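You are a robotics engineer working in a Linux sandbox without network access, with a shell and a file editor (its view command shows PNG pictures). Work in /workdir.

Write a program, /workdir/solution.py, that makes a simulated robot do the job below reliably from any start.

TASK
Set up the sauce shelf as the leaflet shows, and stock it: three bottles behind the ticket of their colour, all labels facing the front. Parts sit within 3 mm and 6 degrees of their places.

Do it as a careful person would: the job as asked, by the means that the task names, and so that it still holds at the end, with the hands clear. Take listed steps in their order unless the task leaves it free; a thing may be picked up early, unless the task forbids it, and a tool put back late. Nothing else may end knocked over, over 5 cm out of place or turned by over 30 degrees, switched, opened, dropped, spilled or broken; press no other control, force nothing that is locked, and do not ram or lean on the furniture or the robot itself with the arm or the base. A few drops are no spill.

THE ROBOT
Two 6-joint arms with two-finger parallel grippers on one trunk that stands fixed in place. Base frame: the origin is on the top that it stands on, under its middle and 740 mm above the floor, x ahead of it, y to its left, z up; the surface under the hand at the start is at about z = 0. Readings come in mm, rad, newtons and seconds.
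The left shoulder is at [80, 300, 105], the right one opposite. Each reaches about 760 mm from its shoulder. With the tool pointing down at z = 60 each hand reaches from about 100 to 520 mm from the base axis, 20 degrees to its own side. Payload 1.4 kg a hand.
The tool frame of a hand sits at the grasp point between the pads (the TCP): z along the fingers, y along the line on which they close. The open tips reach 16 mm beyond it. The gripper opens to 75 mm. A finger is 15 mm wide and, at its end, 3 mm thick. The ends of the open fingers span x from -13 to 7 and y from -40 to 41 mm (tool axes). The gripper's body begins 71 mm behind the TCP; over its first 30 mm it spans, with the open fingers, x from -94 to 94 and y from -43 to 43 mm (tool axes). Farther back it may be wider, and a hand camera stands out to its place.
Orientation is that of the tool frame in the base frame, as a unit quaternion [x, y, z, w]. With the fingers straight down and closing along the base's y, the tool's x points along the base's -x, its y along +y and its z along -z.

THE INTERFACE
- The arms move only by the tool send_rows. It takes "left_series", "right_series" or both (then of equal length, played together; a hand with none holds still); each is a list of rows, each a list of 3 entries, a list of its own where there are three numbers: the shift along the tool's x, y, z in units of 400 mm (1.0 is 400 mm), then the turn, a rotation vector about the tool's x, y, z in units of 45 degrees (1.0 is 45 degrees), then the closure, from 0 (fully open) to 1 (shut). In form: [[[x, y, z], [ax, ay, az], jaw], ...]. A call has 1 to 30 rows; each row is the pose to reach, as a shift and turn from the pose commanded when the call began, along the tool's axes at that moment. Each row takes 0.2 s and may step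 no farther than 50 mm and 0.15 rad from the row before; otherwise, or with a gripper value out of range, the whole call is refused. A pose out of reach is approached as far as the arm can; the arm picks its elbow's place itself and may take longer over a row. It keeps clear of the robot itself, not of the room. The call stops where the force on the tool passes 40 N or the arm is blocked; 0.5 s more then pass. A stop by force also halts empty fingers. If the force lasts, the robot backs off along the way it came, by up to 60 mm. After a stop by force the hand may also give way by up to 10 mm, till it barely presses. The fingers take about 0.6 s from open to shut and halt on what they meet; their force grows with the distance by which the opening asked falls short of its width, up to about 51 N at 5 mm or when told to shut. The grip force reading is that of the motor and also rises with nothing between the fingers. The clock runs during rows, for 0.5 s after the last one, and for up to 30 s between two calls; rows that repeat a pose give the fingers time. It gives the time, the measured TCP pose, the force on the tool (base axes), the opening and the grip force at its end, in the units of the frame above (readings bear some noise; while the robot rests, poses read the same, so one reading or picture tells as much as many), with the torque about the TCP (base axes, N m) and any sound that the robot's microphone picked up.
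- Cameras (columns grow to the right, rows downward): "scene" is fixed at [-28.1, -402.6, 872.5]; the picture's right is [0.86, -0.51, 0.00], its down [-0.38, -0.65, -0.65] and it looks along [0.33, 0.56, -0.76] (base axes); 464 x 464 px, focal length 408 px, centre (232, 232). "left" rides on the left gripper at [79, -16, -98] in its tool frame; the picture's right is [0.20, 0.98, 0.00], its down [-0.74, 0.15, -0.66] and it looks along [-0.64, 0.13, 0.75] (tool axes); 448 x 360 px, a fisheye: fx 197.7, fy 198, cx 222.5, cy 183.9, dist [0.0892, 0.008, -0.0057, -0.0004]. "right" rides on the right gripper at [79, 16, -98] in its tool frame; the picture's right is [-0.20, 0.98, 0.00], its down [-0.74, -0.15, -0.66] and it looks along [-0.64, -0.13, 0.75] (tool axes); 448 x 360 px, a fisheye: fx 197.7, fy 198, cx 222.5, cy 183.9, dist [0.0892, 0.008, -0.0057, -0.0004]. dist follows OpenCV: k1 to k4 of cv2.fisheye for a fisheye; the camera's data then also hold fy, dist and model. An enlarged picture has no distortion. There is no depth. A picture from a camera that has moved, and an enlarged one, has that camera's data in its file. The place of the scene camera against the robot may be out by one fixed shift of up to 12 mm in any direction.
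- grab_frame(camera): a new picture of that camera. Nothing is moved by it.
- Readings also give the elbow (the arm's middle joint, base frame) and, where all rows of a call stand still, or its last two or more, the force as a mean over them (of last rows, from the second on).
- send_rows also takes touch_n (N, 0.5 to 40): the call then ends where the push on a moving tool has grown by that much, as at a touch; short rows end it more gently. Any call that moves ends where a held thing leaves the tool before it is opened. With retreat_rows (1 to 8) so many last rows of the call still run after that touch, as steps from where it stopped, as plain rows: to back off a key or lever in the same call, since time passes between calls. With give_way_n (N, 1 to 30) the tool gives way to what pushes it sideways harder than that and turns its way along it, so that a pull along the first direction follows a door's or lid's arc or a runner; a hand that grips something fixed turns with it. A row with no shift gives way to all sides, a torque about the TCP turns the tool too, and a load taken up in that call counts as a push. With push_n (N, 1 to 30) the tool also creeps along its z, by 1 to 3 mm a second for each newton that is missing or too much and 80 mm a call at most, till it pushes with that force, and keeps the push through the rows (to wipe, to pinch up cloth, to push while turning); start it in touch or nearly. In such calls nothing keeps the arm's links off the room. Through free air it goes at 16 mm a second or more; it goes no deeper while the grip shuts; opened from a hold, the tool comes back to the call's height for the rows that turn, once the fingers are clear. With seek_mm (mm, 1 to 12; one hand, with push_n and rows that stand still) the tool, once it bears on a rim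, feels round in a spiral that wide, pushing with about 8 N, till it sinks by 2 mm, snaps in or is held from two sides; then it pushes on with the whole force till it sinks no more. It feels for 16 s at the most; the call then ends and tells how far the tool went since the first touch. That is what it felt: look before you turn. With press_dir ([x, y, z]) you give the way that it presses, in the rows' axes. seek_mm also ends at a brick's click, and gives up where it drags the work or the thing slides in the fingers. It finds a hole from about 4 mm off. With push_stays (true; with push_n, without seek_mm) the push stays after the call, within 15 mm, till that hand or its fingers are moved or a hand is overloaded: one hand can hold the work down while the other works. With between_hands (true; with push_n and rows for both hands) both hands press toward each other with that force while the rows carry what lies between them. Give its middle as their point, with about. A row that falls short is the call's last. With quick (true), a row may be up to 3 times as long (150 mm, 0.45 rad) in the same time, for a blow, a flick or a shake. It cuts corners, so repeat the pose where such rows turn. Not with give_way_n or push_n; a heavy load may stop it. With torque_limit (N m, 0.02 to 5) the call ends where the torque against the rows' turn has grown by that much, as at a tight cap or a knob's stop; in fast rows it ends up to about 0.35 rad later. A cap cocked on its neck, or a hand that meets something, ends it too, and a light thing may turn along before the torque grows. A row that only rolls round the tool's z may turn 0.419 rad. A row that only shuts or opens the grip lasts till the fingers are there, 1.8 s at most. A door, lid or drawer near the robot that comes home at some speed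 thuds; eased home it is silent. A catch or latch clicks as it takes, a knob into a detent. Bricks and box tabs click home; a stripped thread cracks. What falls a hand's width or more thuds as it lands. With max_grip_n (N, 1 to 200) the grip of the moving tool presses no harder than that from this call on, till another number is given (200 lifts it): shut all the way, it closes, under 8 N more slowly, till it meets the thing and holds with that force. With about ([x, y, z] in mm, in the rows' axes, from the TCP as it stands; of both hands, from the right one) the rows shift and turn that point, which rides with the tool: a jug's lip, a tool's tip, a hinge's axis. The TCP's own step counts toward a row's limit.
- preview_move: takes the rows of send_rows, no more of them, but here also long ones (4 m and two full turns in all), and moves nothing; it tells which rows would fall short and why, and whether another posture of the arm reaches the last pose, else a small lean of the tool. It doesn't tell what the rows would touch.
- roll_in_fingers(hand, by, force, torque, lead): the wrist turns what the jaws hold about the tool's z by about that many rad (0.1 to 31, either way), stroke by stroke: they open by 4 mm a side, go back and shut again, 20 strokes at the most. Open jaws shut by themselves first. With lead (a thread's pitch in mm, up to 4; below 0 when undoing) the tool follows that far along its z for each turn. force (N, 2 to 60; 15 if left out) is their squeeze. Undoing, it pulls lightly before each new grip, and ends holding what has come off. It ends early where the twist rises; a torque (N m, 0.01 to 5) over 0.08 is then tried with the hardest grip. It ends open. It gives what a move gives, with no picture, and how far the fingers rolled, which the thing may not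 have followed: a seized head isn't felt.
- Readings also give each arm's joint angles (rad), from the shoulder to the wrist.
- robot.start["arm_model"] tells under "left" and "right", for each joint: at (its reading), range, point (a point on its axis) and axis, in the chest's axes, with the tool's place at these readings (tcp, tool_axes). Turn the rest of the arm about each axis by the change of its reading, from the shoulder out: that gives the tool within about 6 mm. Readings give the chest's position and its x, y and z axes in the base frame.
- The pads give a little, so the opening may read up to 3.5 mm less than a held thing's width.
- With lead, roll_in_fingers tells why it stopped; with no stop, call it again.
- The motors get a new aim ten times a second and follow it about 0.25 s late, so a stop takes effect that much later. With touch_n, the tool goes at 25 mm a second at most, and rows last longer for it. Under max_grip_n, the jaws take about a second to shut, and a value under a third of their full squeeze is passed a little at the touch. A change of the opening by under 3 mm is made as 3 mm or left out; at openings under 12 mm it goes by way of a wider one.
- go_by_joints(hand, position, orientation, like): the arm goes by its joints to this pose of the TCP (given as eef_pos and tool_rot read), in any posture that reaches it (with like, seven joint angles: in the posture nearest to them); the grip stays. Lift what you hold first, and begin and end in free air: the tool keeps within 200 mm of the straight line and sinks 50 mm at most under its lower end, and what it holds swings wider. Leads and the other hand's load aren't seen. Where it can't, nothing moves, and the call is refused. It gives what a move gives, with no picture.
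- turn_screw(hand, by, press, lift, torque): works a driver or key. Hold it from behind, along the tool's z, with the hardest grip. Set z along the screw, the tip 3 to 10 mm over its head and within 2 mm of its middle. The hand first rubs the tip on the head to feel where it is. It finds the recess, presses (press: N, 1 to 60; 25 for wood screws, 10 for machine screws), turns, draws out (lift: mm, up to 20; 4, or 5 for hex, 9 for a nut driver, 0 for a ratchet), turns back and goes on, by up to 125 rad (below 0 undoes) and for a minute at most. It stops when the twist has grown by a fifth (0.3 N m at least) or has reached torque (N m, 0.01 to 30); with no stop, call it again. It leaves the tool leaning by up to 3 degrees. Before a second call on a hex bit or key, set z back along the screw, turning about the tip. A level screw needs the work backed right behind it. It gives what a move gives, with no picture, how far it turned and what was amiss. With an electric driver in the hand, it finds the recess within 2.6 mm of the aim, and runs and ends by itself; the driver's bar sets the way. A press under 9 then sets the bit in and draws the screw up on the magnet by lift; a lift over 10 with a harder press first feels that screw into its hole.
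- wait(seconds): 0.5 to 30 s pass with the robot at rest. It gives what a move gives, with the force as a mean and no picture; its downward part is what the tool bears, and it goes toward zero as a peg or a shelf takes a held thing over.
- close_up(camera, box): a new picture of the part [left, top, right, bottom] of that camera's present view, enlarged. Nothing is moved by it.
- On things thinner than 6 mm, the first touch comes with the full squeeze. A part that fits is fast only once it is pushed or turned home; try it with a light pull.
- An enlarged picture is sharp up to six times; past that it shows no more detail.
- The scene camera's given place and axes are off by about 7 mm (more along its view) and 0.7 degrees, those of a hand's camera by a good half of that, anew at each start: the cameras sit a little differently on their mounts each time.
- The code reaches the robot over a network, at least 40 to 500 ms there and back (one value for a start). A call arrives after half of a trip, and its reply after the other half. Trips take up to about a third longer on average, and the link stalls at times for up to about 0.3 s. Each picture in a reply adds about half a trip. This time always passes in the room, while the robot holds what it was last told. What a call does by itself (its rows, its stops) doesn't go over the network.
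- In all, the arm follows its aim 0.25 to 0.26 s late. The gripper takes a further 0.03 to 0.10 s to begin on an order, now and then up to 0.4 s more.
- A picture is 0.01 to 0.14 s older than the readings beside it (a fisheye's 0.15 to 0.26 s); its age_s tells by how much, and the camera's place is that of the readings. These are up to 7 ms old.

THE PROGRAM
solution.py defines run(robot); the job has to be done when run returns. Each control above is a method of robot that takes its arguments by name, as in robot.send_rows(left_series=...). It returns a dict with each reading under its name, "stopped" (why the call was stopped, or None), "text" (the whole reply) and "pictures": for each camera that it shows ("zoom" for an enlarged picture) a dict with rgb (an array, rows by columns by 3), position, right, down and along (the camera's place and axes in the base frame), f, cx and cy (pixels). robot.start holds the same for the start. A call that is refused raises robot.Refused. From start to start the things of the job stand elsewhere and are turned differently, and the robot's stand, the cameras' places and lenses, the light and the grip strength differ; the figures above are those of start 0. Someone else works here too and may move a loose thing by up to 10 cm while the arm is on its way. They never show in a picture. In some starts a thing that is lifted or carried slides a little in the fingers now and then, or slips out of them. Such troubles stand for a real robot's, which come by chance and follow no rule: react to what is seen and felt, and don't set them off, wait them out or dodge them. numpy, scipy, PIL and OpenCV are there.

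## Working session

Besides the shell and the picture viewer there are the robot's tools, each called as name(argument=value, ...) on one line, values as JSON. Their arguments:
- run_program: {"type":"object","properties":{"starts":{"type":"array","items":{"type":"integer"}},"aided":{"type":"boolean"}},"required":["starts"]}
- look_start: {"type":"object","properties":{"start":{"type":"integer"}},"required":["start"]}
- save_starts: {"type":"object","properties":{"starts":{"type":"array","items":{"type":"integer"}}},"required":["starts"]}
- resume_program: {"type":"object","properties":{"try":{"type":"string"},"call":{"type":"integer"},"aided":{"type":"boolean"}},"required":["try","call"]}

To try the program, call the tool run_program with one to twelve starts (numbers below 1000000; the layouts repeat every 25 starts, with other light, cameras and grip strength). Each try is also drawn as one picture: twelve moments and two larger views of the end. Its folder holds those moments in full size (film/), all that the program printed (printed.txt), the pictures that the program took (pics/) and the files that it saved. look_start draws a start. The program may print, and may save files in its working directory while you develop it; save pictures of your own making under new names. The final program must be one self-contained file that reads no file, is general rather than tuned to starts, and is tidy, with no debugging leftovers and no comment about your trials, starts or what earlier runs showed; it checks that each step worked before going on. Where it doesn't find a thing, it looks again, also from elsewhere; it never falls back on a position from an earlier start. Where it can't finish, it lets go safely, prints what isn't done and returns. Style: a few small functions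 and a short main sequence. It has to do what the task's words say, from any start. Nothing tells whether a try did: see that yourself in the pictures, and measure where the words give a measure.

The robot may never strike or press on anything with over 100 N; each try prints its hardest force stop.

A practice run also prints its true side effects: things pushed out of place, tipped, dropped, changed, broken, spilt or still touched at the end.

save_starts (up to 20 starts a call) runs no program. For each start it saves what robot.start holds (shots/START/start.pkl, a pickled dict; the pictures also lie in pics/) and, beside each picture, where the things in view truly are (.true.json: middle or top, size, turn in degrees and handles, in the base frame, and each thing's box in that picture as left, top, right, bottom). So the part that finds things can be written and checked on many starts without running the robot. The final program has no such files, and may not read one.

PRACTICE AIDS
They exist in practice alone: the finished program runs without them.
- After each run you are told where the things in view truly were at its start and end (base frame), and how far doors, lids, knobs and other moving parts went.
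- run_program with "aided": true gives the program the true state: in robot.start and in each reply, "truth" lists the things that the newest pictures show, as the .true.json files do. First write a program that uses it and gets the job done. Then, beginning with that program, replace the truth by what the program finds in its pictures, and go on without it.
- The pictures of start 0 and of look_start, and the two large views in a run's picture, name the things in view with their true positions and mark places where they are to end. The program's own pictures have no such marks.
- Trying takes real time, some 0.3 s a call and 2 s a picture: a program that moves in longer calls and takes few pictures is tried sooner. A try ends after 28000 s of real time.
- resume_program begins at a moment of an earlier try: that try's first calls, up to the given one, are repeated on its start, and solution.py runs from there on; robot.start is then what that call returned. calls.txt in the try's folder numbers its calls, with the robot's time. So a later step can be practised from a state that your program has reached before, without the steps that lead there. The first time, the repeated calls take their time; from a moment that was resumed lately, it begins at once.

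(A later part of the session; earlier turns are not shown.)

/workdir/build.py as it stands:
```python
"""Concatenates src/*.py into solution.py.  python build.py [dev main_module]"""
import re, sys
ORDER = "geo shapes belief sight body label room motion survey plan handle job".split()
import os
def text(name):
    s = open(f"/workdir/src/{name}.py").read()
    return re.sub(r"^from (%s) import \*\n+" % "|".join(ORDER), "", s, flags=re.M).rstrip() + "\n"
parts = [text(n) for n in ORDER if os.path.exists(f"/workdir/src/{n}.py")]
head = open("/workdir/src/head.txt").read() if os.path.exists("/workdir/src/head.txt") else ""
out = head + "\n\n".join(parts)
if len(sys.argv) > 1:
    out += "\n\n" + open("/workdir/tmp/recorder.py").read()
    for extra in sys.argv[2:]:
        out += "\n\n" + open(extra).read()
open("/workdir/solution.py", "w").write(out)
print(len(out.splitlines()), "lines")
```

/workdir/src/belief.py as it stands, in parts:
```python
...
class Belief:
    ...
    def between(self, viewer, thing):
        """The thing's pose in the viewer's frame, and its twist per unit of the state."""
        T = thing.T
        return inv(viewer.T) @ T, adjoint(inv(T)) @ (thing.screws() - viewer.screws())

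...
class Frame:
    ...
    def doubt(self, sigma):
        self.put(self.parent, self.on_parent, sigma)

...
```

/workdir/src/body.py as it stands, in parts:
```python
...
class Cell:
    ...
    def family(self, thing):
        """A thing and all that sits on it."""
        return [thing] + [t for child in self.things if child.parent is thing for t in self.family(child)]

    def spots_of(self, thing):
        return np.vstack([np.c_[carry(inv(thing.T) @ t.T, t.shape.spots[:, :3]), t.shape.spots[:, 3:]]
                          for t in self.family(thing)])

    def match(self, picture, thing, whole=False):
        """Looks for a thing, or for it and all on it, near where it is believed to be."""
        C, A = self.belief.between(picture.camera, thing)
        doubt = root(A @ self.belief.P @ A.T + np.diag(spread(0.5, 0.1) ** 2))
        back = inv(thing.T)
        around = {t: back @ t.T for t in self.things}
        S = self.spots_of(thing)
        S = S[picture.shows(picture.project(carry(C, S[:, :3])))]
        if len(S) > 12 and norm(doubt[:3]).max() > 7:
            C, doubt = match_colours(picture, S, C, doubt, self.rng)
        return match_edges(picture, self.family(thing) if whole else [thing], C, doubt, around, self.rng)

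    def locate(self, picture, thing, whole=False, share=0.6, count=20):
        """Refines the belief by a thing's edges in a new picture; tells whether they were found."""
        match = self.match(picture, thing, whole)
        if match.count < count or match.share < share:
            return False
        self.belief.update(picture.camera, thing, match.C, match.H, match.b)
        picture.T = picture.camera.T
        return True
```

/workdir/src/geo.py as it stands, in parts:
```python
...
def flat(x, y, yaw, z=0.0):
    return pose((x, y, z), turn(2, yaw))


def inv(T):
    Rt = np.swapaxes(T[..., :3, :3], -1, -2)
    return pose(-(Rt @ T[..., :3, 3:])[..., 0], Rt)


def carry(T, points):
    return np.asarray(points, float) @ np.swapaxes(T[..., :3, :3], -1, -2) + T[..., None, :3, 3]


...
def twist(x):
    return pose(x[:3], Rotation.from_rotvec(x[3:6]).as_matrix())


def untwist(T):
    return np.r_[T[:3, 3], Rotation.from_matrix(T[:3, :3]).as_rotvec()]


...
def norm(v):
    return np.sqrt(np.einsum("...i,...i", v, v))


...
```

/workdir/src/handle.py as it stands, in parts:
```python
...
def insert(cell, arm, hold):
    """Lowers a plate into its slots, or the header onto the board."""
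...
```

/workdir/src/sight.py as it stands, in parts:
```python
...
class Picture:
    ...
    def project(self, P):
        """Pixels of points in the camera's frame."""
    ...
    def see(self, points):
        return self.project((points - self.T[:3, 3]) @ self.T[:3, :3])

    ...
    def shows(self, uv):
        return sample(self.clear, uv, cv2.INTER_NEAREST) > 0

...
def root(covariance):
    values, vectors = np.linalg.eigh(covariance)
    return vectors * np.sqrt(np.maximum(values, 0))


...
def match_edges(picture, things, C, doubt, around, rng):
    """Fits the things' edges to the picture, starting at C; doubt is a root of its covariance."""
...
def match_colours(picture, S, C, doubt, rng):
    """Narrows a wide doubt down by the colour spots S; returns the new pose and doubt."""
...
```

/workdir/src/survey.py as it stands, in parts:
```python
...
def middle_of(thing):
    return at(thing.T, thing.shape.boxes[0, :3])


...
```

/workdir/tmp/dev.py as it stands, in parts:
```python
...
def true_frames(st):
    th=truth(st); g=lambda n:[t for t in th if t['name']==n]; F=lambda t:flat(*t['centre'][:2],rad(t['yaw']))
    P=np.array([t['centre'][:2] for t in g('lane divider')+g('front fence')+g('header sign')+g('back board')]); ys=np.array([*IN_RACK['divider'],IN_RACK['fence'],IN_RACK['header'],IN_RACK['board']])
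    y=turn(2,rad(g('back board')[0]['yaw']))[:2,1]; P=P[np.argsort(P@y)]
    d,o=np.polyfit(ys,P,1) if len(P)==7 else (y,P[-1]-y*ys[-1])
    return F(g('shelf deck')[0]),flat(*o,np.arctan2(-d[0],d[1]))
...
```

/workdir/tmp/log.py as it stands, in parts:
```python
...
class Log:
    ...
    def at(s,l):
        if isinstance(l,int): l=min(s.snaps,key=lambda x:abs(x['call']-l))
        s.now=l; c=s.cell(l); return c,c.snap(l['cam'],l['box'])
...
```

View /workdir/tmp/a.png

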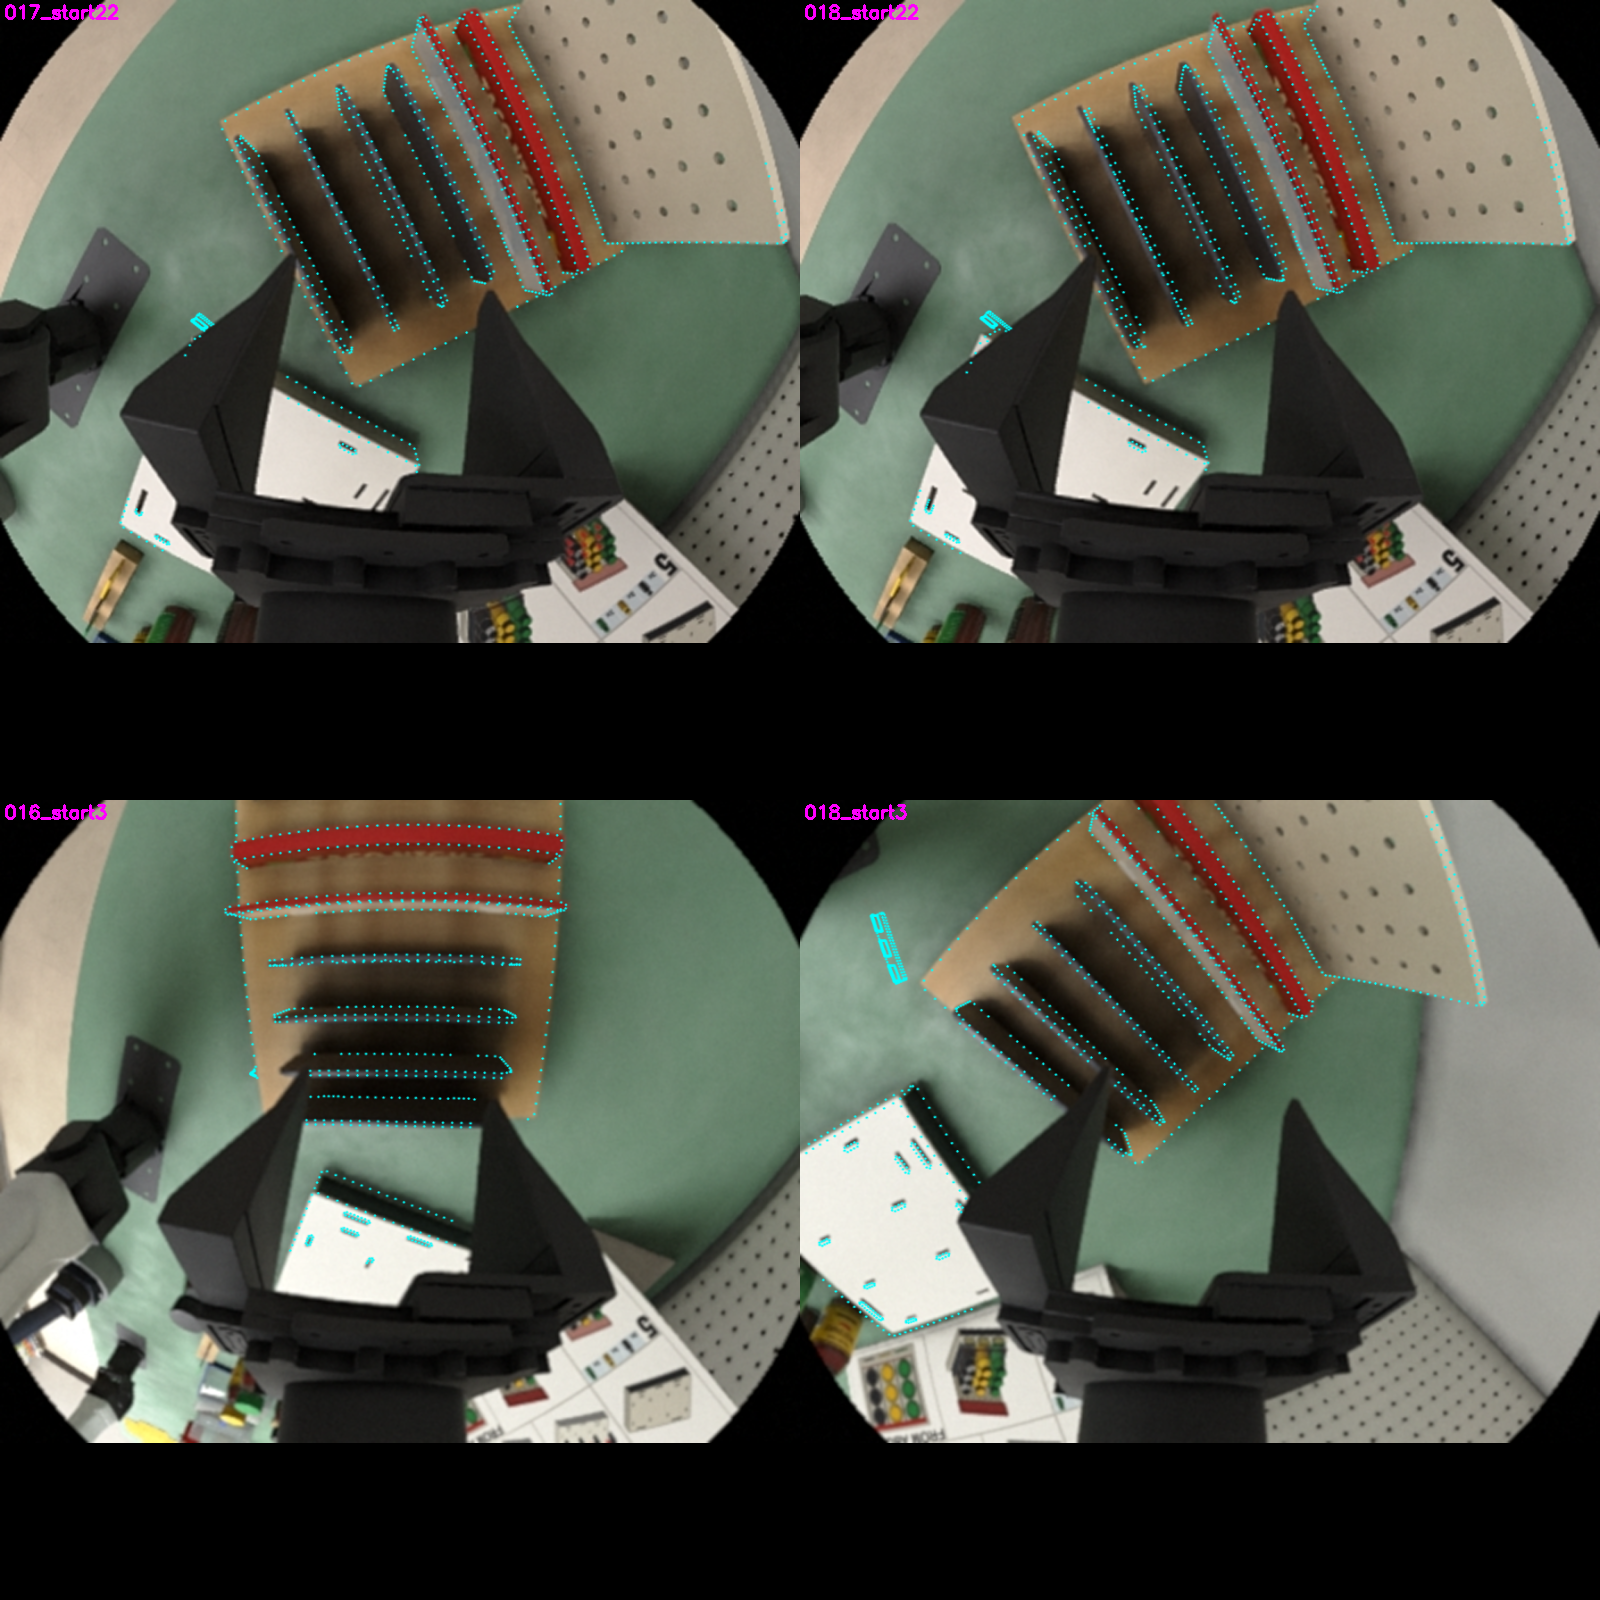

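```bash
cd /workdir && cat > tmp/r1.py <<'E'
import sys; sys.path.insert(0,'tmp')
from log import *
import glob
for run in sorted(glob.glob('runs/01[678]_start*')):
    G=Log(run); tr=true_frames(G.number)
    for l in [l for l in G.snaps if 'find_block' in l['by']]:
        c,p=G.at(l)
        if c.rack is None or c.rack.T[2,3]<-100: continue
        if norm(p.see(middle_of(c.rack)[None])[0]-p.centre)>130 or norm(p.T[:3,3]-c.rack.T[:3,3])>420: continue
        if norm(middle_of(c.rack)-p.T[:3,3])>norm(middle_of(c.deck)-p.T[:3,3])+30: continue
        good=norm((inv(c.deck.T)@c.rack.T)[:2,3]-(inv(tr[0])@tr[1])[:2,3])<25
        out=[]
        fam=c.family
        for names in (None,('rack',),('rack','fence','header'),('rack','fence','header','board')):
            c.family=(lambda t:[x for x in fam(t) if x.shape.name in names]) if names else fam
            r=[]
            for yaw in (0,np.pi):
                T=c.rack.local; c.rack.local=T@flat(0,0,yaw)
                m=c.match(p,c.rack,whole=True); c.rack.local=T
                r.append(f"{m.share:.2f}")
            out.append(f"{m.count:4d} "+"/".join(r))
        print(run[5:],l['call'],'GOOD' if good else 'bad ',' | '.join(out),flush=True)
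E
python tmp/r1.py
```

```text
016_start14 31 GOOD  692 0.56/0.35 |   49 0.33/0.49 |  277 0.70/0.31 |  386 0.64/0.26
016_start14 33 GOOD  805 0.56/0.36 |   90 0.49/0.45 |  312 0.65/0.45 |  442 0.55/0.33
016_start14 35 bad   503 0.19/0.50 |   43 0.20/0.40 |  258 0.15/0.49 |  285 0.15/0.47
016_start14 38 bad   629 0.25/0.37 |   46 0.43/0.72 |  263 0.44/0.28 |  351 0.28/0.24
016_start14 41 bad   798 0.39/0.20 |   92 0.07/0.07 |  320 0.42/0.19 |  459 0.75/0.21
016_start14 44 bad   801 0.25/0.28 |   95 0.20/0.09 |  323 0.31/0.13 |  415 0.26/0.20
016_start18 30 bad   640 0.60/0.29 |   86 0.56/0.31 |  232 0.70/0.35 |  367 0.62/0.27
016_start19 31 GOOD  649 0.64/0.26 |   55 0.49/0.64 |  260 0.71/0.28 |  312 0.69/0.28
016_start22 31 GOOD  685 0.52/0.38 |   55 0.42/0.64 |  226 0.70/0.54 |  331 0.62/0.46
016_start22 34 GOOD  756 0.43/0.29 |   69 0.48/0.49 |  256 0.70/0.41 |  382 0.63/0.31
016_start22 37 bad   698 0.42/0.26 |  104 0.33/0.24 |  315 0.29/0.22 |  401 0.24/0.26
016_start22 39 bad   685 0.38/0.32 |   65 0.36/0.49 |  291 0.44/0.38 |  378 0.33/0.25
016_start22 44 bad   699 0.00/0.02 |   59 0.01/0.02 |  271 0.00/0.00 |  349 0.00/0.00
016_start3 31 GOOD  606 0.67/0.36 |   43 0.71/0.86 |  274 0.84/0.50 |  366 0.82/0.46
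016_start4 31 GOOD  631 0.82/0.24 |   66 0.59/0.53 |  296 0.90/0.36 |  406 0.91/0.29
016_start7 31 GOOD  618 0.54/0.32 |   44 0.68/0.52 |  217 0.70/0.49 |  285 0.64/0.41
016_start7 33 GOOD  728 0.35/0.40 |   99 0.50/0.61 |  285 0.56/0.41 |  376 0.50/0.40
016_start7 35 bad   547 0.29/0.48 |   44 0.43/0.18 |  242 0.38/0.25 |  310 0.37/0.23
016_start7 38 bad   702 0.14/0.30 |   67 0.26/0.28 |  299 0.31/0.22 |  427 0.19/0.25
016_start7 40 bad   685 0.43/0.09 |   69 0.16/0.20 |  272 0.50/0.15 |  357 0.41/0.12
016_start7 43 bad   659 0.33/0.20 |   62 0.14/0.11 |  251 0.36/0.17 |  307 0.30/0.22
016_start8 31 GOOD  584 0.89/0.52 |   60 1.00/0.67 |  286 0.88/0.49 |  347 0.88/0.46
017_start0 43 GOOD  731 0.73/0.36 |   90 0.54/0.74 |  305 0.89/0.41 |  361 0.88/0.37
017_start1 43 GOOD  735 0.72/0.34 |   76 0.49/0.49 |  309 0.78/0.29 |  395 0.76/0.34
017_start14 43 GOOD  739 0.59/0.33 |   74 0.67/0.45 |  296 0.74/0.26 |  389 0.66/0.22
017_start14 45 GOOD  694 0.71/0.39 |   60 0.48/0.43 |  268 0.79/0.37 |  334 0.74/0.34
017_start22 44 GOOD  730 0.55/0.37 |   64 0.49/0.50 |  284 0.66/0.36 |  383 0.67/0.32
017_start22 47 GOOD  706 0.78/0.43 |   70 0.46/0.46 |  288 0.56/0.39 |  439 0.45/0.23
017_start23 44 GOOD  706 0.64/0.40 |   75 0.47/0.45 |  280 0.73/0.39 |  354 0.76/0.33
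017_start5 43 GOOD  638 0.79/0.38 |   59 0.65/0.80 |  290 0.71/0.39 |  345 0.67/0.33
017_start6 44 GOOD  634 0.60/0.35 |   62 0.82/0.63 |  276 0.86/0.35 |  329 0.77/0.31
017_start7 45 GOOD  559 0.49/0.33 |   46 0.59/0.57 |  222 0.52/0.39 |  273 0.29/0.41
017_start7 47 GOOD  679 0.67/0.34 |   69 0.40/0.64 |  284 0.81/0.36 |  354 0.76/0.42
018_start0 44 GOOD  671 0.88/0.36 |   67 0.86/0.75 |  267 0.94/0.42 |  307 0.93/0.45
018_start22 44 GOOD  747 0.49/0.38 |   66 0.51/0.74 |  300 0.67/0.35 |  395 0.66/0.33
018_start22 47 GOOD  688 0.48/0.37 |   66 0.52/0.55 |  277 0.74/0.51 |  383 0.61/0.39
018_start22 50 bad   671 0.49/0.30 |   75 0.85/0.52 |  288 0.34/0.37 |  403 0.29/0.29
018_start22 53 bad   731 0.45/0.38 |   61 0.41/0.52 |  281 0.30/0.30 |  413 0.23/0.25
018_start22 56 bad   692 0.29/0.16 |   74 0.24/0.08 |  288 0.30/0.13 |  338 0.38/0.22
018_start22 58 bad   746 0.13/0.15 |  104 0.09/0.14 |  325 0.16/0.15 |  431 0.16/0.16
018_start3 43 GOOD  619 0.57/0.35 |   61 0.51/0.75 |  204 0.85/0.48 |  290 0.70/0.35
018_start3 45 GOOD  761 0.56/0.38 |   78 0.55/0.69 |  254 0.77/0.52 |  377 0.61/0.40
018_start3 47 bad   675 0.40/0.17 |   72 0.42/0.35 |  289 0.17/0.35 |  386 0.20/0.30
018_start3 49 bad   635 0.45/0.40 |   56 0.53/0.52 |  285 0.33/0.41 |  338 0.24/0.33
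018_start3 51 bad   637 0.23/0.19 |   74 0.13/0.03 |  286 0.33/0.11 |  313 0.24/0.12
018_start3 54 bad   667 0.25/0.09 |   65 0.15/0.14 |  280 0.28/0.09 |  364 0.23/0.08
018_start4 44 GOOD  654 0.79/0.35 |   69 0.48/0.39 |  272 0.76/0.34 |  304 0.77/0.38
```

```bash
cd /workdir && cat > tmp/r2.py <<'E'
import sys; sys.path.insert(0,'tmp')
from log import *
for run,k in (('018_start22',44),('018_start22',47),('018_start3',43),('018_start3',45),('017_start7',45)):
    G=Log(run); c,p=G.at(k); t=c.rack
    C,A=c.belief.between(p.camera,t); d=root(A@c.belief.P@A.T); around={o:inv(t.T)@o.T for o in c.things}
    res=[]; t0=time.time()
    for i in range(14):
        m=match_edges(p,c.family(t),C@twist(d@c.rng.normal(size=6)*0.3),d*(0.5,1)[i%2],around,c.rng)
        res.append((m.share,*(untwist(inv(C)@m.C)*[1,1,1,57,57,57])))
    print(run,k,time.time()-t0,np.sqrt((d**2).sum(1))*[1,1,1,57,57,57]); print(np.array(sorted(res))[::-1][:8])
E
python tmp/r2.py
```

```text
018_start22 44 2.6840507984161377 [11.36 10.74  2.4   0.48  0.4   3.07]
[[ 0.89 -4.71  3.15  1.51  0.32 -0.03  0.3 ]
 [ 0.89 -4.82  3.09  1.67  0.27  0.14  0.33]
 [ 0.89 -4.75  3.09  1.61  0.26  0.06  0.31]
 [ 0.89 -4.76  3.13  1.61  0.32  0.01  0.31]
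 [ 0.89 -4.76  3.07  1.74  0.29  0.04  0.31]
 [ 0.89 -4.71  3.04  1.58  0.2   0.08  0.34]
 [ 0.88 -4.77  3.03  1.68  0.22  0.1   0.33]
 [ 0.88 -4.76  2.98  1.73  0.19  0.2   0.38]]
018_start22 47 2.5868418216705322 [11.42 10.89  2.5   0.49  0.36  3.08]
[[ 0.76 -1.8   6.77  4.67  0.8   0.19  0.26]
 [ 0.74 -1.77  6.68  4.61  0.71  0.05  0.24]
 [ 0.74 -1.78  6.64  4.62  0.66 -0.03  0.22]
 [ 0.74 -1.81  6.6   4.58  0.62  0.13  0.28]
 [ 0.73 -1.78  6.61  4.53  0.62  0.08  0.27]
 [ 0.73 -1.65  6.8   4.45  0.8  -0.09  0.2 ]
 [ 0.72 -1.67  6.61  4.38  0.6  -0.01  0.27]
 [ 0.72 -1.66  6.63  4.32  0.61  0.04  0.29]]
018_start3 43 2.29382586479187 [10.98 11.    2.2   0.36  0.46  3.07]
[[ 0.79  1.18  3.52  1.05  0.3   0.12 -1.38]
 [ 0.78  1.16  3.52  0.99  0.28 -0.08 -1.43]
 [ 0.78  1.18  3.48  0.9   0.28  0.   -1.41]
 [ 0.77  1.23  3.29  1.16  0.11  0.04 -1.41]
 [ 0.77  1.16  3.27  1.29  0.15 -0.17 -1.47]
 [ 0.77  1.17  3.45  0.98  0.28 -0.2  -1.46]
 [ 0.77  1.17  3.25  1.23  0.1  -0.09 -1.45]
 [ 0.76  1.14  3.34  1.11  0.19 -0.29 -1.47]]
018_start3 45 2.7715742588043213 [10.94 11.04  2.72  0.36  0.52  3.07]
[[ 0.74  2.66  1.18  0.82  0.06 -0.09 -1.44]
 [ 0.73  3.03  1.56 -0.17  0.09  0.04 -1.38]
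 [ 0.73  3.09  1.41  0.01 -0.04 -0.09 -1.44]
 [ 0.73  2.74  1.25  0.69  0.07 -0.03 -1.41]
 [ 0.73  2.75  1.16  0.8  -0.   -0.12 -1.45]
 [ 0.73  3.03  1.33  0.32 -0.    0.04 -1.35]
 [ 0.73  2.78  1.51  0.14  0.17  0.2  -1.32]
 [ 0.73  2.73  1.22  0.7   0.03 -0.04 -1.41]]
017_start7 45 2.226632833480835 [11.29 10.81  1.45  0.33  0.31  3.07]
[[ 0.67  0.19  7.95  2.55  0.39 -0.18 -0.74]
 [ 0.65 -1.65  9.69  0.18  0.24  0.07 -0.63]
 [ 0.64 -1.11  9.62  0.04  0.11 -0.12 -0.73]
 [ 0.62 -1.32  9.39 -0.49  0.05  0.05 -0.71]
 [ 0.62  1.82  7.75  2.45  0.28 -0.32 -0.57]
 [ 0.62  2.38  7.96  2.47  0.48 -0.18 -0.69]
 [ 0.62 -1.2   9.7   0.94  0.18 -0.17 -0.71]
 [ 0.6   2.13  7.73  2.34  0.26 -0.34 -0.6 ]]
```

```bash
cd /workdir && python - <<'E'
import re
s=open('src/body.py').read()
old=s[s.index("        S = self.spots_of(thing)\n"):s.index("    def locate(")]
new='''        S = self.spots_of(thing)
        S, starts = S[picture.shows(picture.project(carry(C, S[:, :3])))], [(C, doubt)]
        if norm(doubt[:3]).max() > 7:
            starts += [(C, doubt / 2)] + [match_colours(picture, S, C, doubt, self.rng) for _ in range(len(S) > 12)]
        matches = [match_edges(picture, self.family(thing) if whole else [thing], *start, around, self.rng) for start in starts]
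        return max(matches, key=lambda match: match.share * match.count ** 0.2)

'''
s=s.replace(old,new); open('src/body.py','w').write(s)
E
python build.py dev
```

```text
1986 lines
```

run_program(starts=[0,4,22,3,7,18], aided=true)

```text
start 0: the program crashed; ended at 637 s after 396 calls; force stops 0; side effects: sauce header is still touched; picture: runs/019_start0/film.png
truly, at the start (base frame, mm): shelf deck middle [288.0, 204.0, 18.0], turned -94.0 degrees; lane divider middle [387.0, 381.0, 48.0], turned 7.0 degrees; lane divider middle [382.0, 414.0, 48.0], turned 7.0 degrees; lane divider middle [378.0, 448.0, 48.0], turned 7.0 degrees; lane divider middle [373.0, 482.0, 48.0], turned 7.0 degrees; front fence middle [369.0, 516.0, 45.0], turned 7.0 degrees; back board middle [358.0, 601.0, 94.0], turned 7.0 degrees; header sign middle [364.0, 557.0, 30.0], turned 7.0 degrees; price ticket middle [186.0, -116.0, 30.0], turned -60.0 degrees; mild sauce bottle middle [305.0, -75.0, 59.0], turned -55.0 degrees; mild sauce bottle middle [452.0, 94.0, 59.0], turned -144.0 degrees; mild sauce bottle middle [607.0, -103.0, 59.0], turned -105.0 degrees; price ticket middle [108.0, 19.0, 30.0], turned -60.0 degrees; medium sauce bottle middle [305.0, -174.0, 59.0], turned -146.0 degrees; medium sauce bottle middle [392.0, -12.0, 59.0], turned -13.0 degrees; medium sauce bottle middle [469.0, 7.0, 59.0], turned -160.0 degrees
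truly, at the end (base frame, mm): shelf deck middle [288.0, 204.0, 18.0], turned -94.0 degrees; lane divider middle [301.0, 297.0, 53.0], turned -4.0 degrees; lane divider middle [297.0, 235.0, 53.0], turned -4.0 degrees; lane divider middle [293.0, 171.0, 53.0], turned -4.0 degrees; lane divider middle [288.0, 107.0, 53.0], turned -4.0 degrees; front fence middle [369.0, 516.0, 45.0], turned 7.0 degrees; back board middle [377.0, 198.0, 99.0], turned -94.0 degrees; header sign middle [379.0, 193.0, 218.0], turned -94.0 degrees; price ticket middle [186.0, -116.0, 30.0], turned -60.0 degrees; mild sauce bottle middle [452.0, 94.0, 59.0], turned -144.0 degrees; mild sauce bottle middle [607.0, -103.0, 59.0], turned -105.0 degrees; price ticket middle [108.0, 19.0, 30.0], turned -60.0 degrees; medium sauce bottle middle [305.0, -174.0, 59.0], turned -146.0 degrees; medium sauce bottle middle [392.0, -12.0, 59.0], turned -13.0 degrees; medium sauce bottle middle [469.0, 7.0, 59.0], turned -160.0 degrees; price ticket middle [147.0, -49.0, 30.0], turned -60.0 degrees
Traceback (most recent call last):
  File "solution.py", line 1980, in go
    try: run(robot)
         ~~~^^^^^^^
  File "solution.py", line 1931, in run
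    set_up(cell)
    ~~~~~~^^^^^^
  File "solution.py", line 1923, in set_up
    do_step(cell, goals, done)
    ~~~~~~~^^^^^^^^^^^^^^^^^^^
  File "solution.py", line 1915, in do_step
    move(cell, thing, legs)
    ~~~~^^^^^^^^^^^^^^^^^^^
  File "solution.py", line 1851, in move
    put_down(cell, legs[0].put)
    ~~~~~~~~^^^^^^^^^^^^^^^^^^^
  File "solution.py", line 1827, in put_down
    (stand if is_round(thing.shape) else insert)(cell, arm, hold)
    ~~~~~~~~~~~~~~~~~~~~~~~~~~~~~~~~~~~~~~~~~~~~^^^^^^^^^^^^^^^^^
  File "solution.py", line 1789, in insert
    raise Setback(f"the {thing.shape.name} did not go in")
<run_path>.Setback: the header did not go in

start 4: the program crashed; ended at 507 s after 342 calls; force stops 0; side effects: sauce header is still touched; picture: runs/019_start4/film.png
truly, at the start (base frame, mm): shelf deck middle [355.0, 199.0, 18.0], turned -80.0 degrees; lane divider middle [349.0, 372.0, 48.0], turned 6.0 degrees; lane divider middle [345.0, 406.0, 48.0], turned 6.0 degrees; lane divider middle [341.0, 440.0, 48.0], turned 6.0 degrees; lane divider middle [338.0, 473.0, 48.0], turned 6.0 degrees; front fence middle [334.0, 508.0, 45.0], turned 6.0 degrees; back board middle [325.0, 593.0, 94.0], turned 6.0 degrees; header sign middle [329.0, 549.0, 30.0], turned 6.0 degrees; price ticket middle [122.0, -48.0, 30.0], turned -96.0 degrees; mild sauce bottle middle [305.0, -75.0, 59.0], turned -55.0 degrees; mild sauce bottle middle [387.0, 7.0, 59.0], turned -140.0 degrees; mild sauce bottle middle [566.0, -130.0, 59.0], turned -59.0 degrees; price ticket middle [138.0, 107.0, 30.0], turned -96.0 degrees; medium sauce bottle middle [306.0, -170.0, 59.0], turned -120.0 degrees; medium sauce bottle middle [387.0, -75.0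, 59.0], turned -30.0 degrees; medium sauce bottle middle [473.0, 15.0, 59.0], turned -174.0 degrees
truly, at the end (base frame, mm): shelf deck middle [355.0, 199.0, 18.0], turned -80.0 degrees; lane divider middle [346.0, 294.0, 53.0], turned 10.0 degrees; lane divider middle [357.0, 231.0, 53.0], turned 10.0 degrees; lane divider middle [368.0, 168.0, 53.0], turned 10.0 degrees; lane divider middle [379.0, 105.0, 53.0], turned 10.0 degrees; front fence middle [334.0, 508.0, 45.0], turned 6.0 degrees; back board middle [443.0, 214.0, 99.0], turned -80.0 degrees; header sign middle [441.0, 215.0, 210.0], turned -80.0 degrees; price ticket middle [122.0, -48.0, 30.0], turned -96.0 degrees; mild sauce bottle middle [305.0, -75.0, 59.0], turned -55.0 degrees; mild sauce bottle middle [387.0, 7.0, 59.0], turned -140.0 degrees; mild sauce bottle middle [566.0, -130.0, 59.0], turned -59.0 degrees; price ticket middle [138.0, 107.0, 30.0], turned -96.0 degrees; medium sauce bottle middle [306.0, -170.0, 59.0], turned -120.0 degrees; medium sauce bottle middle [387.0, -75.0, 59.0], turned -30.0 degrees; medium sauce bottle middle [473.0, 15.0, 59.0], turned -174.0 degrees
Traceback (most recent call last):
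  File "solution.py", line 1980, in go
    try: run(robot)
         ~~~^^^^^^^
  File "solution.py", line 1931, in run
    set_up(cell)
    ~~~~~~^^^^^^
  File "solution.py", line 1923, in set_up
    do_step(cell, goals, done)
    ~~~~~~~^^^^^^^^^^^^^^^^^^^
  File "solution.py", line 1915, in do_step
    move(cell, thing, legs)
    ~~~~^^^^^^^^^^^^^^^^^^^
  File "solution.py", line 1851, in move
    put_down(cell, legs[0].put)
    ~~~~~~~~^^^^^^^^^^^^^^^^^^^
  File "solution.py", line 1827, in put_down
    (stand if is_round(thing.shape) else insert)(cell, arm, hold)
    ~~~~~~~~~~~~~~~~~~~~~~~~~~~~~~~~~~~~~~~~~~~~^^^^^^^^^^^^^^^^^
  File "solution.py", line 1789, in insert
    raise Setback(f"the {thing.shape.name} did not go in")
<run_path>.Setback: the header did not go in

start 22: the program crashed; ended at 359 s after 227 calls; force stops 0; side effects: none; picture: runs/019_start22/film.png
truly, at the start (base frame, mm): shelf deck middle [279.0, 294.0, 18.0], turned 97.0 degrees; lane divider middle [191.0, 494.0, 48.0], turned -25.0 degrees; lane divider middle [206.0, 525.0, 48.0], turned -25.0 degrees; lane divider middle [220.0, 556.0, 48.0], turned -25.0 degrees; lane divider middle [234.0, 587.0, 48.0], turned -25.0 degrees; front fence middle [249.0, 619.0, 45.0], turned -25.0 degrees; back board middle [285.0, 696.0, 94.0], turned -25.0 degrees; header sign middle [266.0, 656.0, 30.0], turned -25.0 degrees; price ticket middle [213.0, -81.0, 30.0], turned -89.0 degrees; mild sauce bottle middle [305.0, 25.0, 59.0], turned -55.0 degrees; mild sauce bottle middle [466.0, 217.0, 59.0], turned -138.0 degrees; mild sauce bottle middle [492.0, -96.0, 59.0], turned -52.0 degrees; price ticket middle [210.0, 75.0, 30.0], turned -89.0 degrees; medium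 sauce bottle middle [298.0, -59.0, 59.0], turned -117.0 degrees; medium sauce bottle middle [389.0, 27.0, 59.0], turned -15.0 degrees; medium sauce bottle middle [464.0, 120.0, 59.0], turned -167.0 degrees
truly, at the end (base frame, mm): shelf deck middle [279.0, 294.0, 18.0], turned 97.0 degrees; lane divider middle [260.0, 388.0, 53.0], turned 6.0 degrees; lane divider middle [267.0, 324.0, 53.0], turned 6.0 degrees; lane divider middle [275.0, 261.0, 53.0], turned 6.0 degrees; lane divider middle [282.0, 197.0, 53.0], turned 6.0 degrees; front fence middle [250.0, 619.0, 45.0], turned -25.0 degrees; back board middle [286.0, 695.0, 94.0], turned -25.0 degrees; header sign middle [267.0, 656.0, 30.0], turned -25.0 degrees; price ticket middle [213.0, -81.0, 30.0], turned -89.0 degrees; mild sauce bottle middle [305.0, 25.0, 59.0], turned -55.0 degrees; mild sauce bottle middle [466.0, 217.0, 59.0], turned -138.0 degrees; mild sauce bottle middle [492.0, -96.0, 59.0], turned -52.0 degrees; price ticket middle [210.0, 75.0, 30.0], turned -89.0 degrees; medium sauce bottle middle [298.0, -59.0, 59.0], turned -117.0 degrees; medium sauce bottle middle [389.0, 27.0, 59.0], turned -15.0 degrees; medium sauce bottle middle [464.0, 120.0, 59.0], turned -167.0 degrees
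Traceback (most recent call last):
  File "solution.py", line 1980, in go
    try: run(robot)
         ~~~^^^^^^^
  File "solution.py", line 1931, in run
    set_up(cell)
    ~~~~~~^^^^^^
  File "solution.py", line 1923, in set_up
    do_step(cell, goals, done)
    ~~~~~~~^^^^^^^^^^^^^^^^^^^
  File "solution.py", line 1915, in do_step
    move(cell, thing, legs)
    ~~~~^^^^^^^^^^^^^^^^^^^
  File "solution.py", line 1843, in move
    start = pick_up(cell, thing, legs[0].pick)
  File "solution.py", line 1711, in pick_up
    raise Setback(f"the fingers did not close well on the {thing.shape.name}")
<run_path>.Setback: the fingers did not close well on the board

start 3: the program crashed; ended at 761 s after 459 calls; force stops 0; side effects: sauce header is still touched; picture: runs/019_start3/film.png
truly, at the start (base frame, mm): shelf deck middle [377.0, 269.0, 18.0], turned -175.0 degrees; lane divider middle [283.0, 475.0, 48.0], turned 29.0 degrees; lane divider middle [266.0, 505.0, 48.0], turned 29.0 degrees; lane divider middle [250.0, 535.0, 48.0], turned 29.0 degrees; lane divider middle [234.0, 565.0, 48.0], turned 29.0 degrees; front fence middle [217.0, 595.0, 45.0], turned 29.0 degrees; back board middle [176.0, 670.0, 94.0], turned 29.0 degrees; header sign middle [197.0, 631.0, 30.0], turned 29.0 degrees; price ticket middle [219.0, -92.0, 30.0], turned -92.0 degrees; mild sauce bottle middle [305.0, 25.0, 59.0], turned -55.0 degrees; mild sauce bottle middle [387.0, 107.0, 59.0], turned -140.0 degrees; mild sauce bottle middle [462.0, -76.0, 59.0], turned -80.0 degrees; price ticket middle [225.0, 64.0, 30.0], turned -92.0 degrees; medium sauce bottle middle [297.0, -57.0, 59.0], turned -99.0 degrees; medium sauce bottle middle [387.0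, 25.0, 59.0], turned -30.0 degrees; medium sauce bottle middle [469.0, 107.0, 59.0], turned -160.0 degrees
truly, at the end (base frame, mm): shelf deck middle [377.0, 269.0, 18.0], turned -175.0 degrees; lane divider middle [346.0, 259.0, 53.0], turned -85.0 degrees; lane divider middle [409.0, 264.0, 53.0], turned -86.0 degrees; lane divider middle [282.0, 254.0, 53.0], turned -86.0 degrees; lane divider middle [473.0, 269.0, 53.0], turned -86.0 degrees; front fence middle [217.0, 595.0, 45.0], turned 29.0 degrees; back board middle [384.0, 180.0, 99.0], turned 5.0 degrees; header sign middle [374.0, 176.0, 218.0], turned -175.0 degrees; mild sauce bottle middle [305.0, 25.0, 59.0], turned -55.0 degrees; mild sauce bottle middle [387.0, 107.0, 59.0], turned -140.0 degrees; mild sauce bottle middle [462.0, -76.0, 59.0], turned -80.0 degrees; medium sauce bottle middle [297.0, -57.0, 59.0], turned -99.0 degrees; medium sauce bottle middle [387.0, 25.0, 59.0], turned -30.0 degrees; medium sauce bottle middle [469.0, 107.0, 59.0], turned -160.0 degrees; hot sauce bottle middle [201.0, 208.0, 59.0], turned -19.0 degrees; hot sauce bottle middle [383.0, -78.0, 59.0], turned -110.0 degrees
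Traceback (most recent call last):
  File "solution.py", line 1980, in go
    try: run(robot)
         ~~~^^^^^^^
  File "solution.py", line 1931, in run
    set_up(cell)
    ~~~~~~^^^^^^
  File "solution.py", line 1923, in set_up
    do_step(cell, goals, done)
    ~~~~~~~^^^^^^^^^^^^^^^^^^^
  File "solution.py", line 1915, in do_step
    move(cell, thing, legs)
    ~~~~^^^^^^^^^^^^^^^^^^^
  File "solution.py", line 1851, in move
    put_down(cell, legs[0].put)
    ~~~~~~~~^^^^^^^^^^^^^^^^^^^
  File "solution.py", line 1827, in put_down
    (stand if is_round(thing.shape) else insert)(cell, arm, hold)
    ~~~~~~~~~~~~~~~~~~~~~~~~~~~~~~~~~~~~~~~~~~~~^^^^^^^^^^^^^^^^^
  File "solution.py", line 1789, in insert
    raise Setback(f"the {thing.shape.name} did not go in")
<run_path>.Setback: the header did not go in

start 7: the program crashed; ended at 387 s after 239 calls; force stops 0; side effects: sauce board is still touched; picture: runs/019_start7/film.png
truly, at the start (base frame, mm): shelf deck middle [358.0, 380.0, 18.0], turned -90.0 degrees; lane divider middle [229.0, 532.0, 48.0], turned 5.0 degrees; lane divider middle [226.0, 566.0, 48.0], turned 5.0 degrees; lane divider middle [224.0, 600.0, 48.0], turned 5.0 degrees; lane divider middle [221.0, 634.0, 48.0], turned 5.0 degrees; front fence middle [218.0, 669.0, 45.0], turned 5.0 degrees; back board middle [211.0, 754.0, 94.0], turned 5.0 degrees; header sign middle [215.0, 710.0, 30.0], turned 5.0 degrees; price ticket middle [111.0, 64.0, 30.0], turned -98.0 degrees; mild sauce bottle middle [305.0, 118.0, 59.0], turned -59.0 degrees; mild sauce bottle middle [387.0, 207.0, 59.0], turned -140.0 degrees; mild sauce bottle middle [472.0, 20.0, 59.0], turned -77.0 degrees; medium sauce bottle middle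 [306.0, 14.0, 59.0], turned -101.0 degrees; medium sauce bottle middle [390.0, 126.0, 59.0], turned -25.0 degrees; medium sauce bottle middle [486.0, 201.0, 59.0], turned -168.0 degrees; price ticket middle [122.0, 142.0, 30.0], turned -98.0 degrees
truly, at the end (base frame, mm): shelf deck middle [357.0, 376.0, 18.0], turned -90.0 degrees; lane divider middle [364.0, 472.0, 53.0], turned 0.0 degrees; lane divider middle [364.0, 408.0, 53.0], turned 0.0 degrees; lane divider middle [365.0, 344.0, 53.0], turned 0.0 degrees; lane divider middle [365.0, 280.0, 53.0], turned 0.0 degrees; front fence middle [491.0, 578.0, 116.0], turned -95.0 degrees; back board middle [525.0, 513.0, 208.0], turned -81.0 degrees; header sign middle [536.0, 573.0, 117.0], turned -95.0 degrees; price ticket middle [111.0, 64.0, 30.0], turned -98.0 degrees; mild sauce bottle middle [305.0, 118.0, 59.0], turned -59.0 degrees; mild sauce bottle middle [387.0, 207.0, 59.0], turned -140.0 degrees; mild sauce bottle middle [472.0, 20.0, 59.0], turned -77.0 degrees; medium sauce bottle middle [306.0, 14.0, 59.0], turned -101.0 degrees; medium sauce bottle middle [390.0, 126.0, 59.0], turned -25.0 degrees; medium sauce bottle middle [486.0, 201.0, 59.0], turned -168.0 degrees; price ticket middle [122.0, 142.0, 30.0], turned -98.0 degrees
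Traceback (most recent call last):
  File "solution.py", line 1980, in go
    try: run(robot)
         ~~~^^^^^^^
  File "solution.py", line 1931, in run
    set_up(cell)
    ~~~~~~^^^^^^
  File "solution.py", line 1923, in set_up
    do_step(cell, goals, done)
    ~~~~~~~^^^^^^^^^^^^^^^^^^^
  File "solution.py", line 1915, in do_step
    move(cell, thing, legs)
    ~~~~^^^^^^^^^^^^^^^^^^^
  File "solution.py", line 1851, in move
    put_down(cell, legs[0].put)
    ~~~~~~~~^^^^^^^^^^^^^^^^^^^
  File "solution.py", line 1826, in put_down
    glide(cell, arm, *pose_of(place) @ hold.way[:-1] @ inv(thing.on_parent), mm=10.0)
    ~~~~~^^^^^^^^^^^^^^^^^^^^^^^^^^^^^^^^^^^^^^^^^^^^^^^^^^^^^^^^^^^^^^^^^^^^^^^^^^^^
  File "solution.py", line 1114, in glide
    follow(cell, arm, Q, mm)
    ~~~~~~^^^^^^^^^^^^^^^^^^
  File "solution.py", line 1100, in follow
    play(cell, arm, commands_for(arm, Q) + strain * (1 - share[:, None]))
    ~~~~^^^^^^^^^^^^^^^^^^^^^^^^^^^^^^^^^^^^^^^^^^^^^^^^^^^^^^^^^^^^^^^^^
  File "solution.py", line 1080, in play
    raise Setback(f"the {arm.side} arm stopped short ({reply['stopped'] or 'out of reach'})")
<run_path>.Setback: the left arm stopped short (stopped in row 18 (left hand): the arm was blocked; the commanded pose is now the measured one)

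start 18: the program crashed; ended at 417 s after 309 calls; force stops 0; side effects: none; picture: runs/019_start18/film.png
truly, at the start (base frame, mm): shelf deck middle [377.0, 194.0, 18.0], turned -84.0 degrees; lane divider middle [261.0, 412.0, 48.0], turned -25.0 degrees; lane divider middle [276.0, 443.0, 48.0], turned -25.0 degrees; lane divider middle [290.0, 474.0, 48.0], turned -25.0 degrees; lane divider middle [304.0, 505.0, 48.0], turned -25.0 degrees; front fence middle [319.0, 537.0, 45.0], turned -25.0 degrees; back board middle [354.0, 614.0, 94.0], turned -25.0 degrees; header sign middle [336.0, 574.0, 30.0], turned -25.0 degrees; price ticket middle [150.0, -63.0, 30.0], turned -87.0 degrees; mild sauce bottle middle [305.0, -75.0, 59.0], turned -55.0 degrees; mild sauce bottle middle [387.0, 7.0, 59.0], turned -140.0 degrees; mild sauce bottle middle [532.0, -155.0, 59.0], turned -85.0 degrees; price ticket middle [143.0, 92.0, 30.0], turned -87.0 degrees; medium sauce bottle middle [304.0, -168.0, 59.0], turned -111.0 degrees; medium sauce bottle middle [387.0, -75.0, 59.0], turned -30.0 degrees; medium sauce bottle middle [473.0, 8.0, 59.0], turned -176.0 degrees
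truly, at the end (base frame, mm): shelf deck middle [377.0, 192.0, 18.0], turned -85.0 degrees; lane divider middle [381.0, 225.0, 53.0], turned 5.0 degrees; lane divider middle [376.0, 283.0, 58.0], turned 5.0 degrees; lane divider middle [387.0, 161.0, 53.0], turned 5.0 degrees; lane divider middle [393.0, 97.0, 53.0], turned 5.0 degrees; front fence middle [469.0, 426.0, 45.0], turned -104.0 degrees; back board middle [552.0, 406.0, 94.0], turned -104.0 degrees; header sign middle [509.0, 416.0, 30.0], turned -104.0 degrees; price ticket middle [150.0, -63.0, 30.0], turned -87.0 degrees; mild sauce bottle middle [305.0, -75.0, 59.0], turned -55.0 degrees; mild sauce bottle middle [387.0, 7.0, 59.0], turned -140.0 degrees; mild sauce bottle middle [532.0, -155.0, 59.0], turned -85.0 degrees; price ticket middle [143.0, 92.0, 30.0], turned -87.0 degrees; medium sauce bottle middle [304.0, -168.0, 59.0], turned -111.0 degrees; medium sauce bottle middle [387.0, -75.0, 59.0], turned -30.0 degrees; medium sauce bottle middle [473.0, 8.0, 59.0], turned -176.0 degrees
Traceback (most recent call last):
  File "solution.py", line 1980, in go
    try: run(robot)
         ~~~^^^^^^^
  File "solution.py", line 1931, in run
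    set_up(cell)
    ~~~~~~^^^^^^
  File "solution.py", line 1923, in set_up
    do_step(cell, goals, done)
    ~~~~~~~^^^^^^^^^^^^^^^^^^^
  File "solution.py", line 1915, in do_step
    move(cell, thing, legs)
    ~~~~^^^^^^^^^^^^^^^^^^^
  File "solution.py", line 1851, in move
    put_down(cell, legs[0].put)
    ~~~~~~~~^^^^^^^^^^^^^^^^^^^
  File "solution.py", line 1827, in put_down
    (stand if is_round(thing.shape) else insert)(cell, arm, hold)
    ~~~~~~~~~~~~~~~~~~~~~~~~~~~~~~~~~~~~~~~~~~~~^^^^^^^^^^^^^^^^^
  File "solution.py", line 1778, in insert
    wiggle(cell, arm, pose_of(hold.place), 4.0 + attempt)
    ~~~~~~^^^^^^^^^^^^^^^^^^^^^^^^^^^^^^^^^^^^^^^^^^^^^^^
  File "solution.py", line 1760, in wiggle
    play(cell, arm, arm.command + arm.ik(pose(loop @ T[:3, :3].T) @ arm.T)[0] - arm.q)
    ~~~~^^^^^^^^^^^^^^^^^^^^^^^^^^^^^^^^^^^^^^^^^^^^^^^^^^^^^^^^^^^^^^^^^^^^^^^^^^^^^^
  File "solution.py", line 1080, in play
    raise Setback(f"the {arm.side} arm stopped short ({reply['stopped'] or 'out of reach'})")
<run_path>.Setback: the left arm stopped short (stopped in row 17 (left hand): the held thing left the tool; the commanded pose is now the measured one)
```

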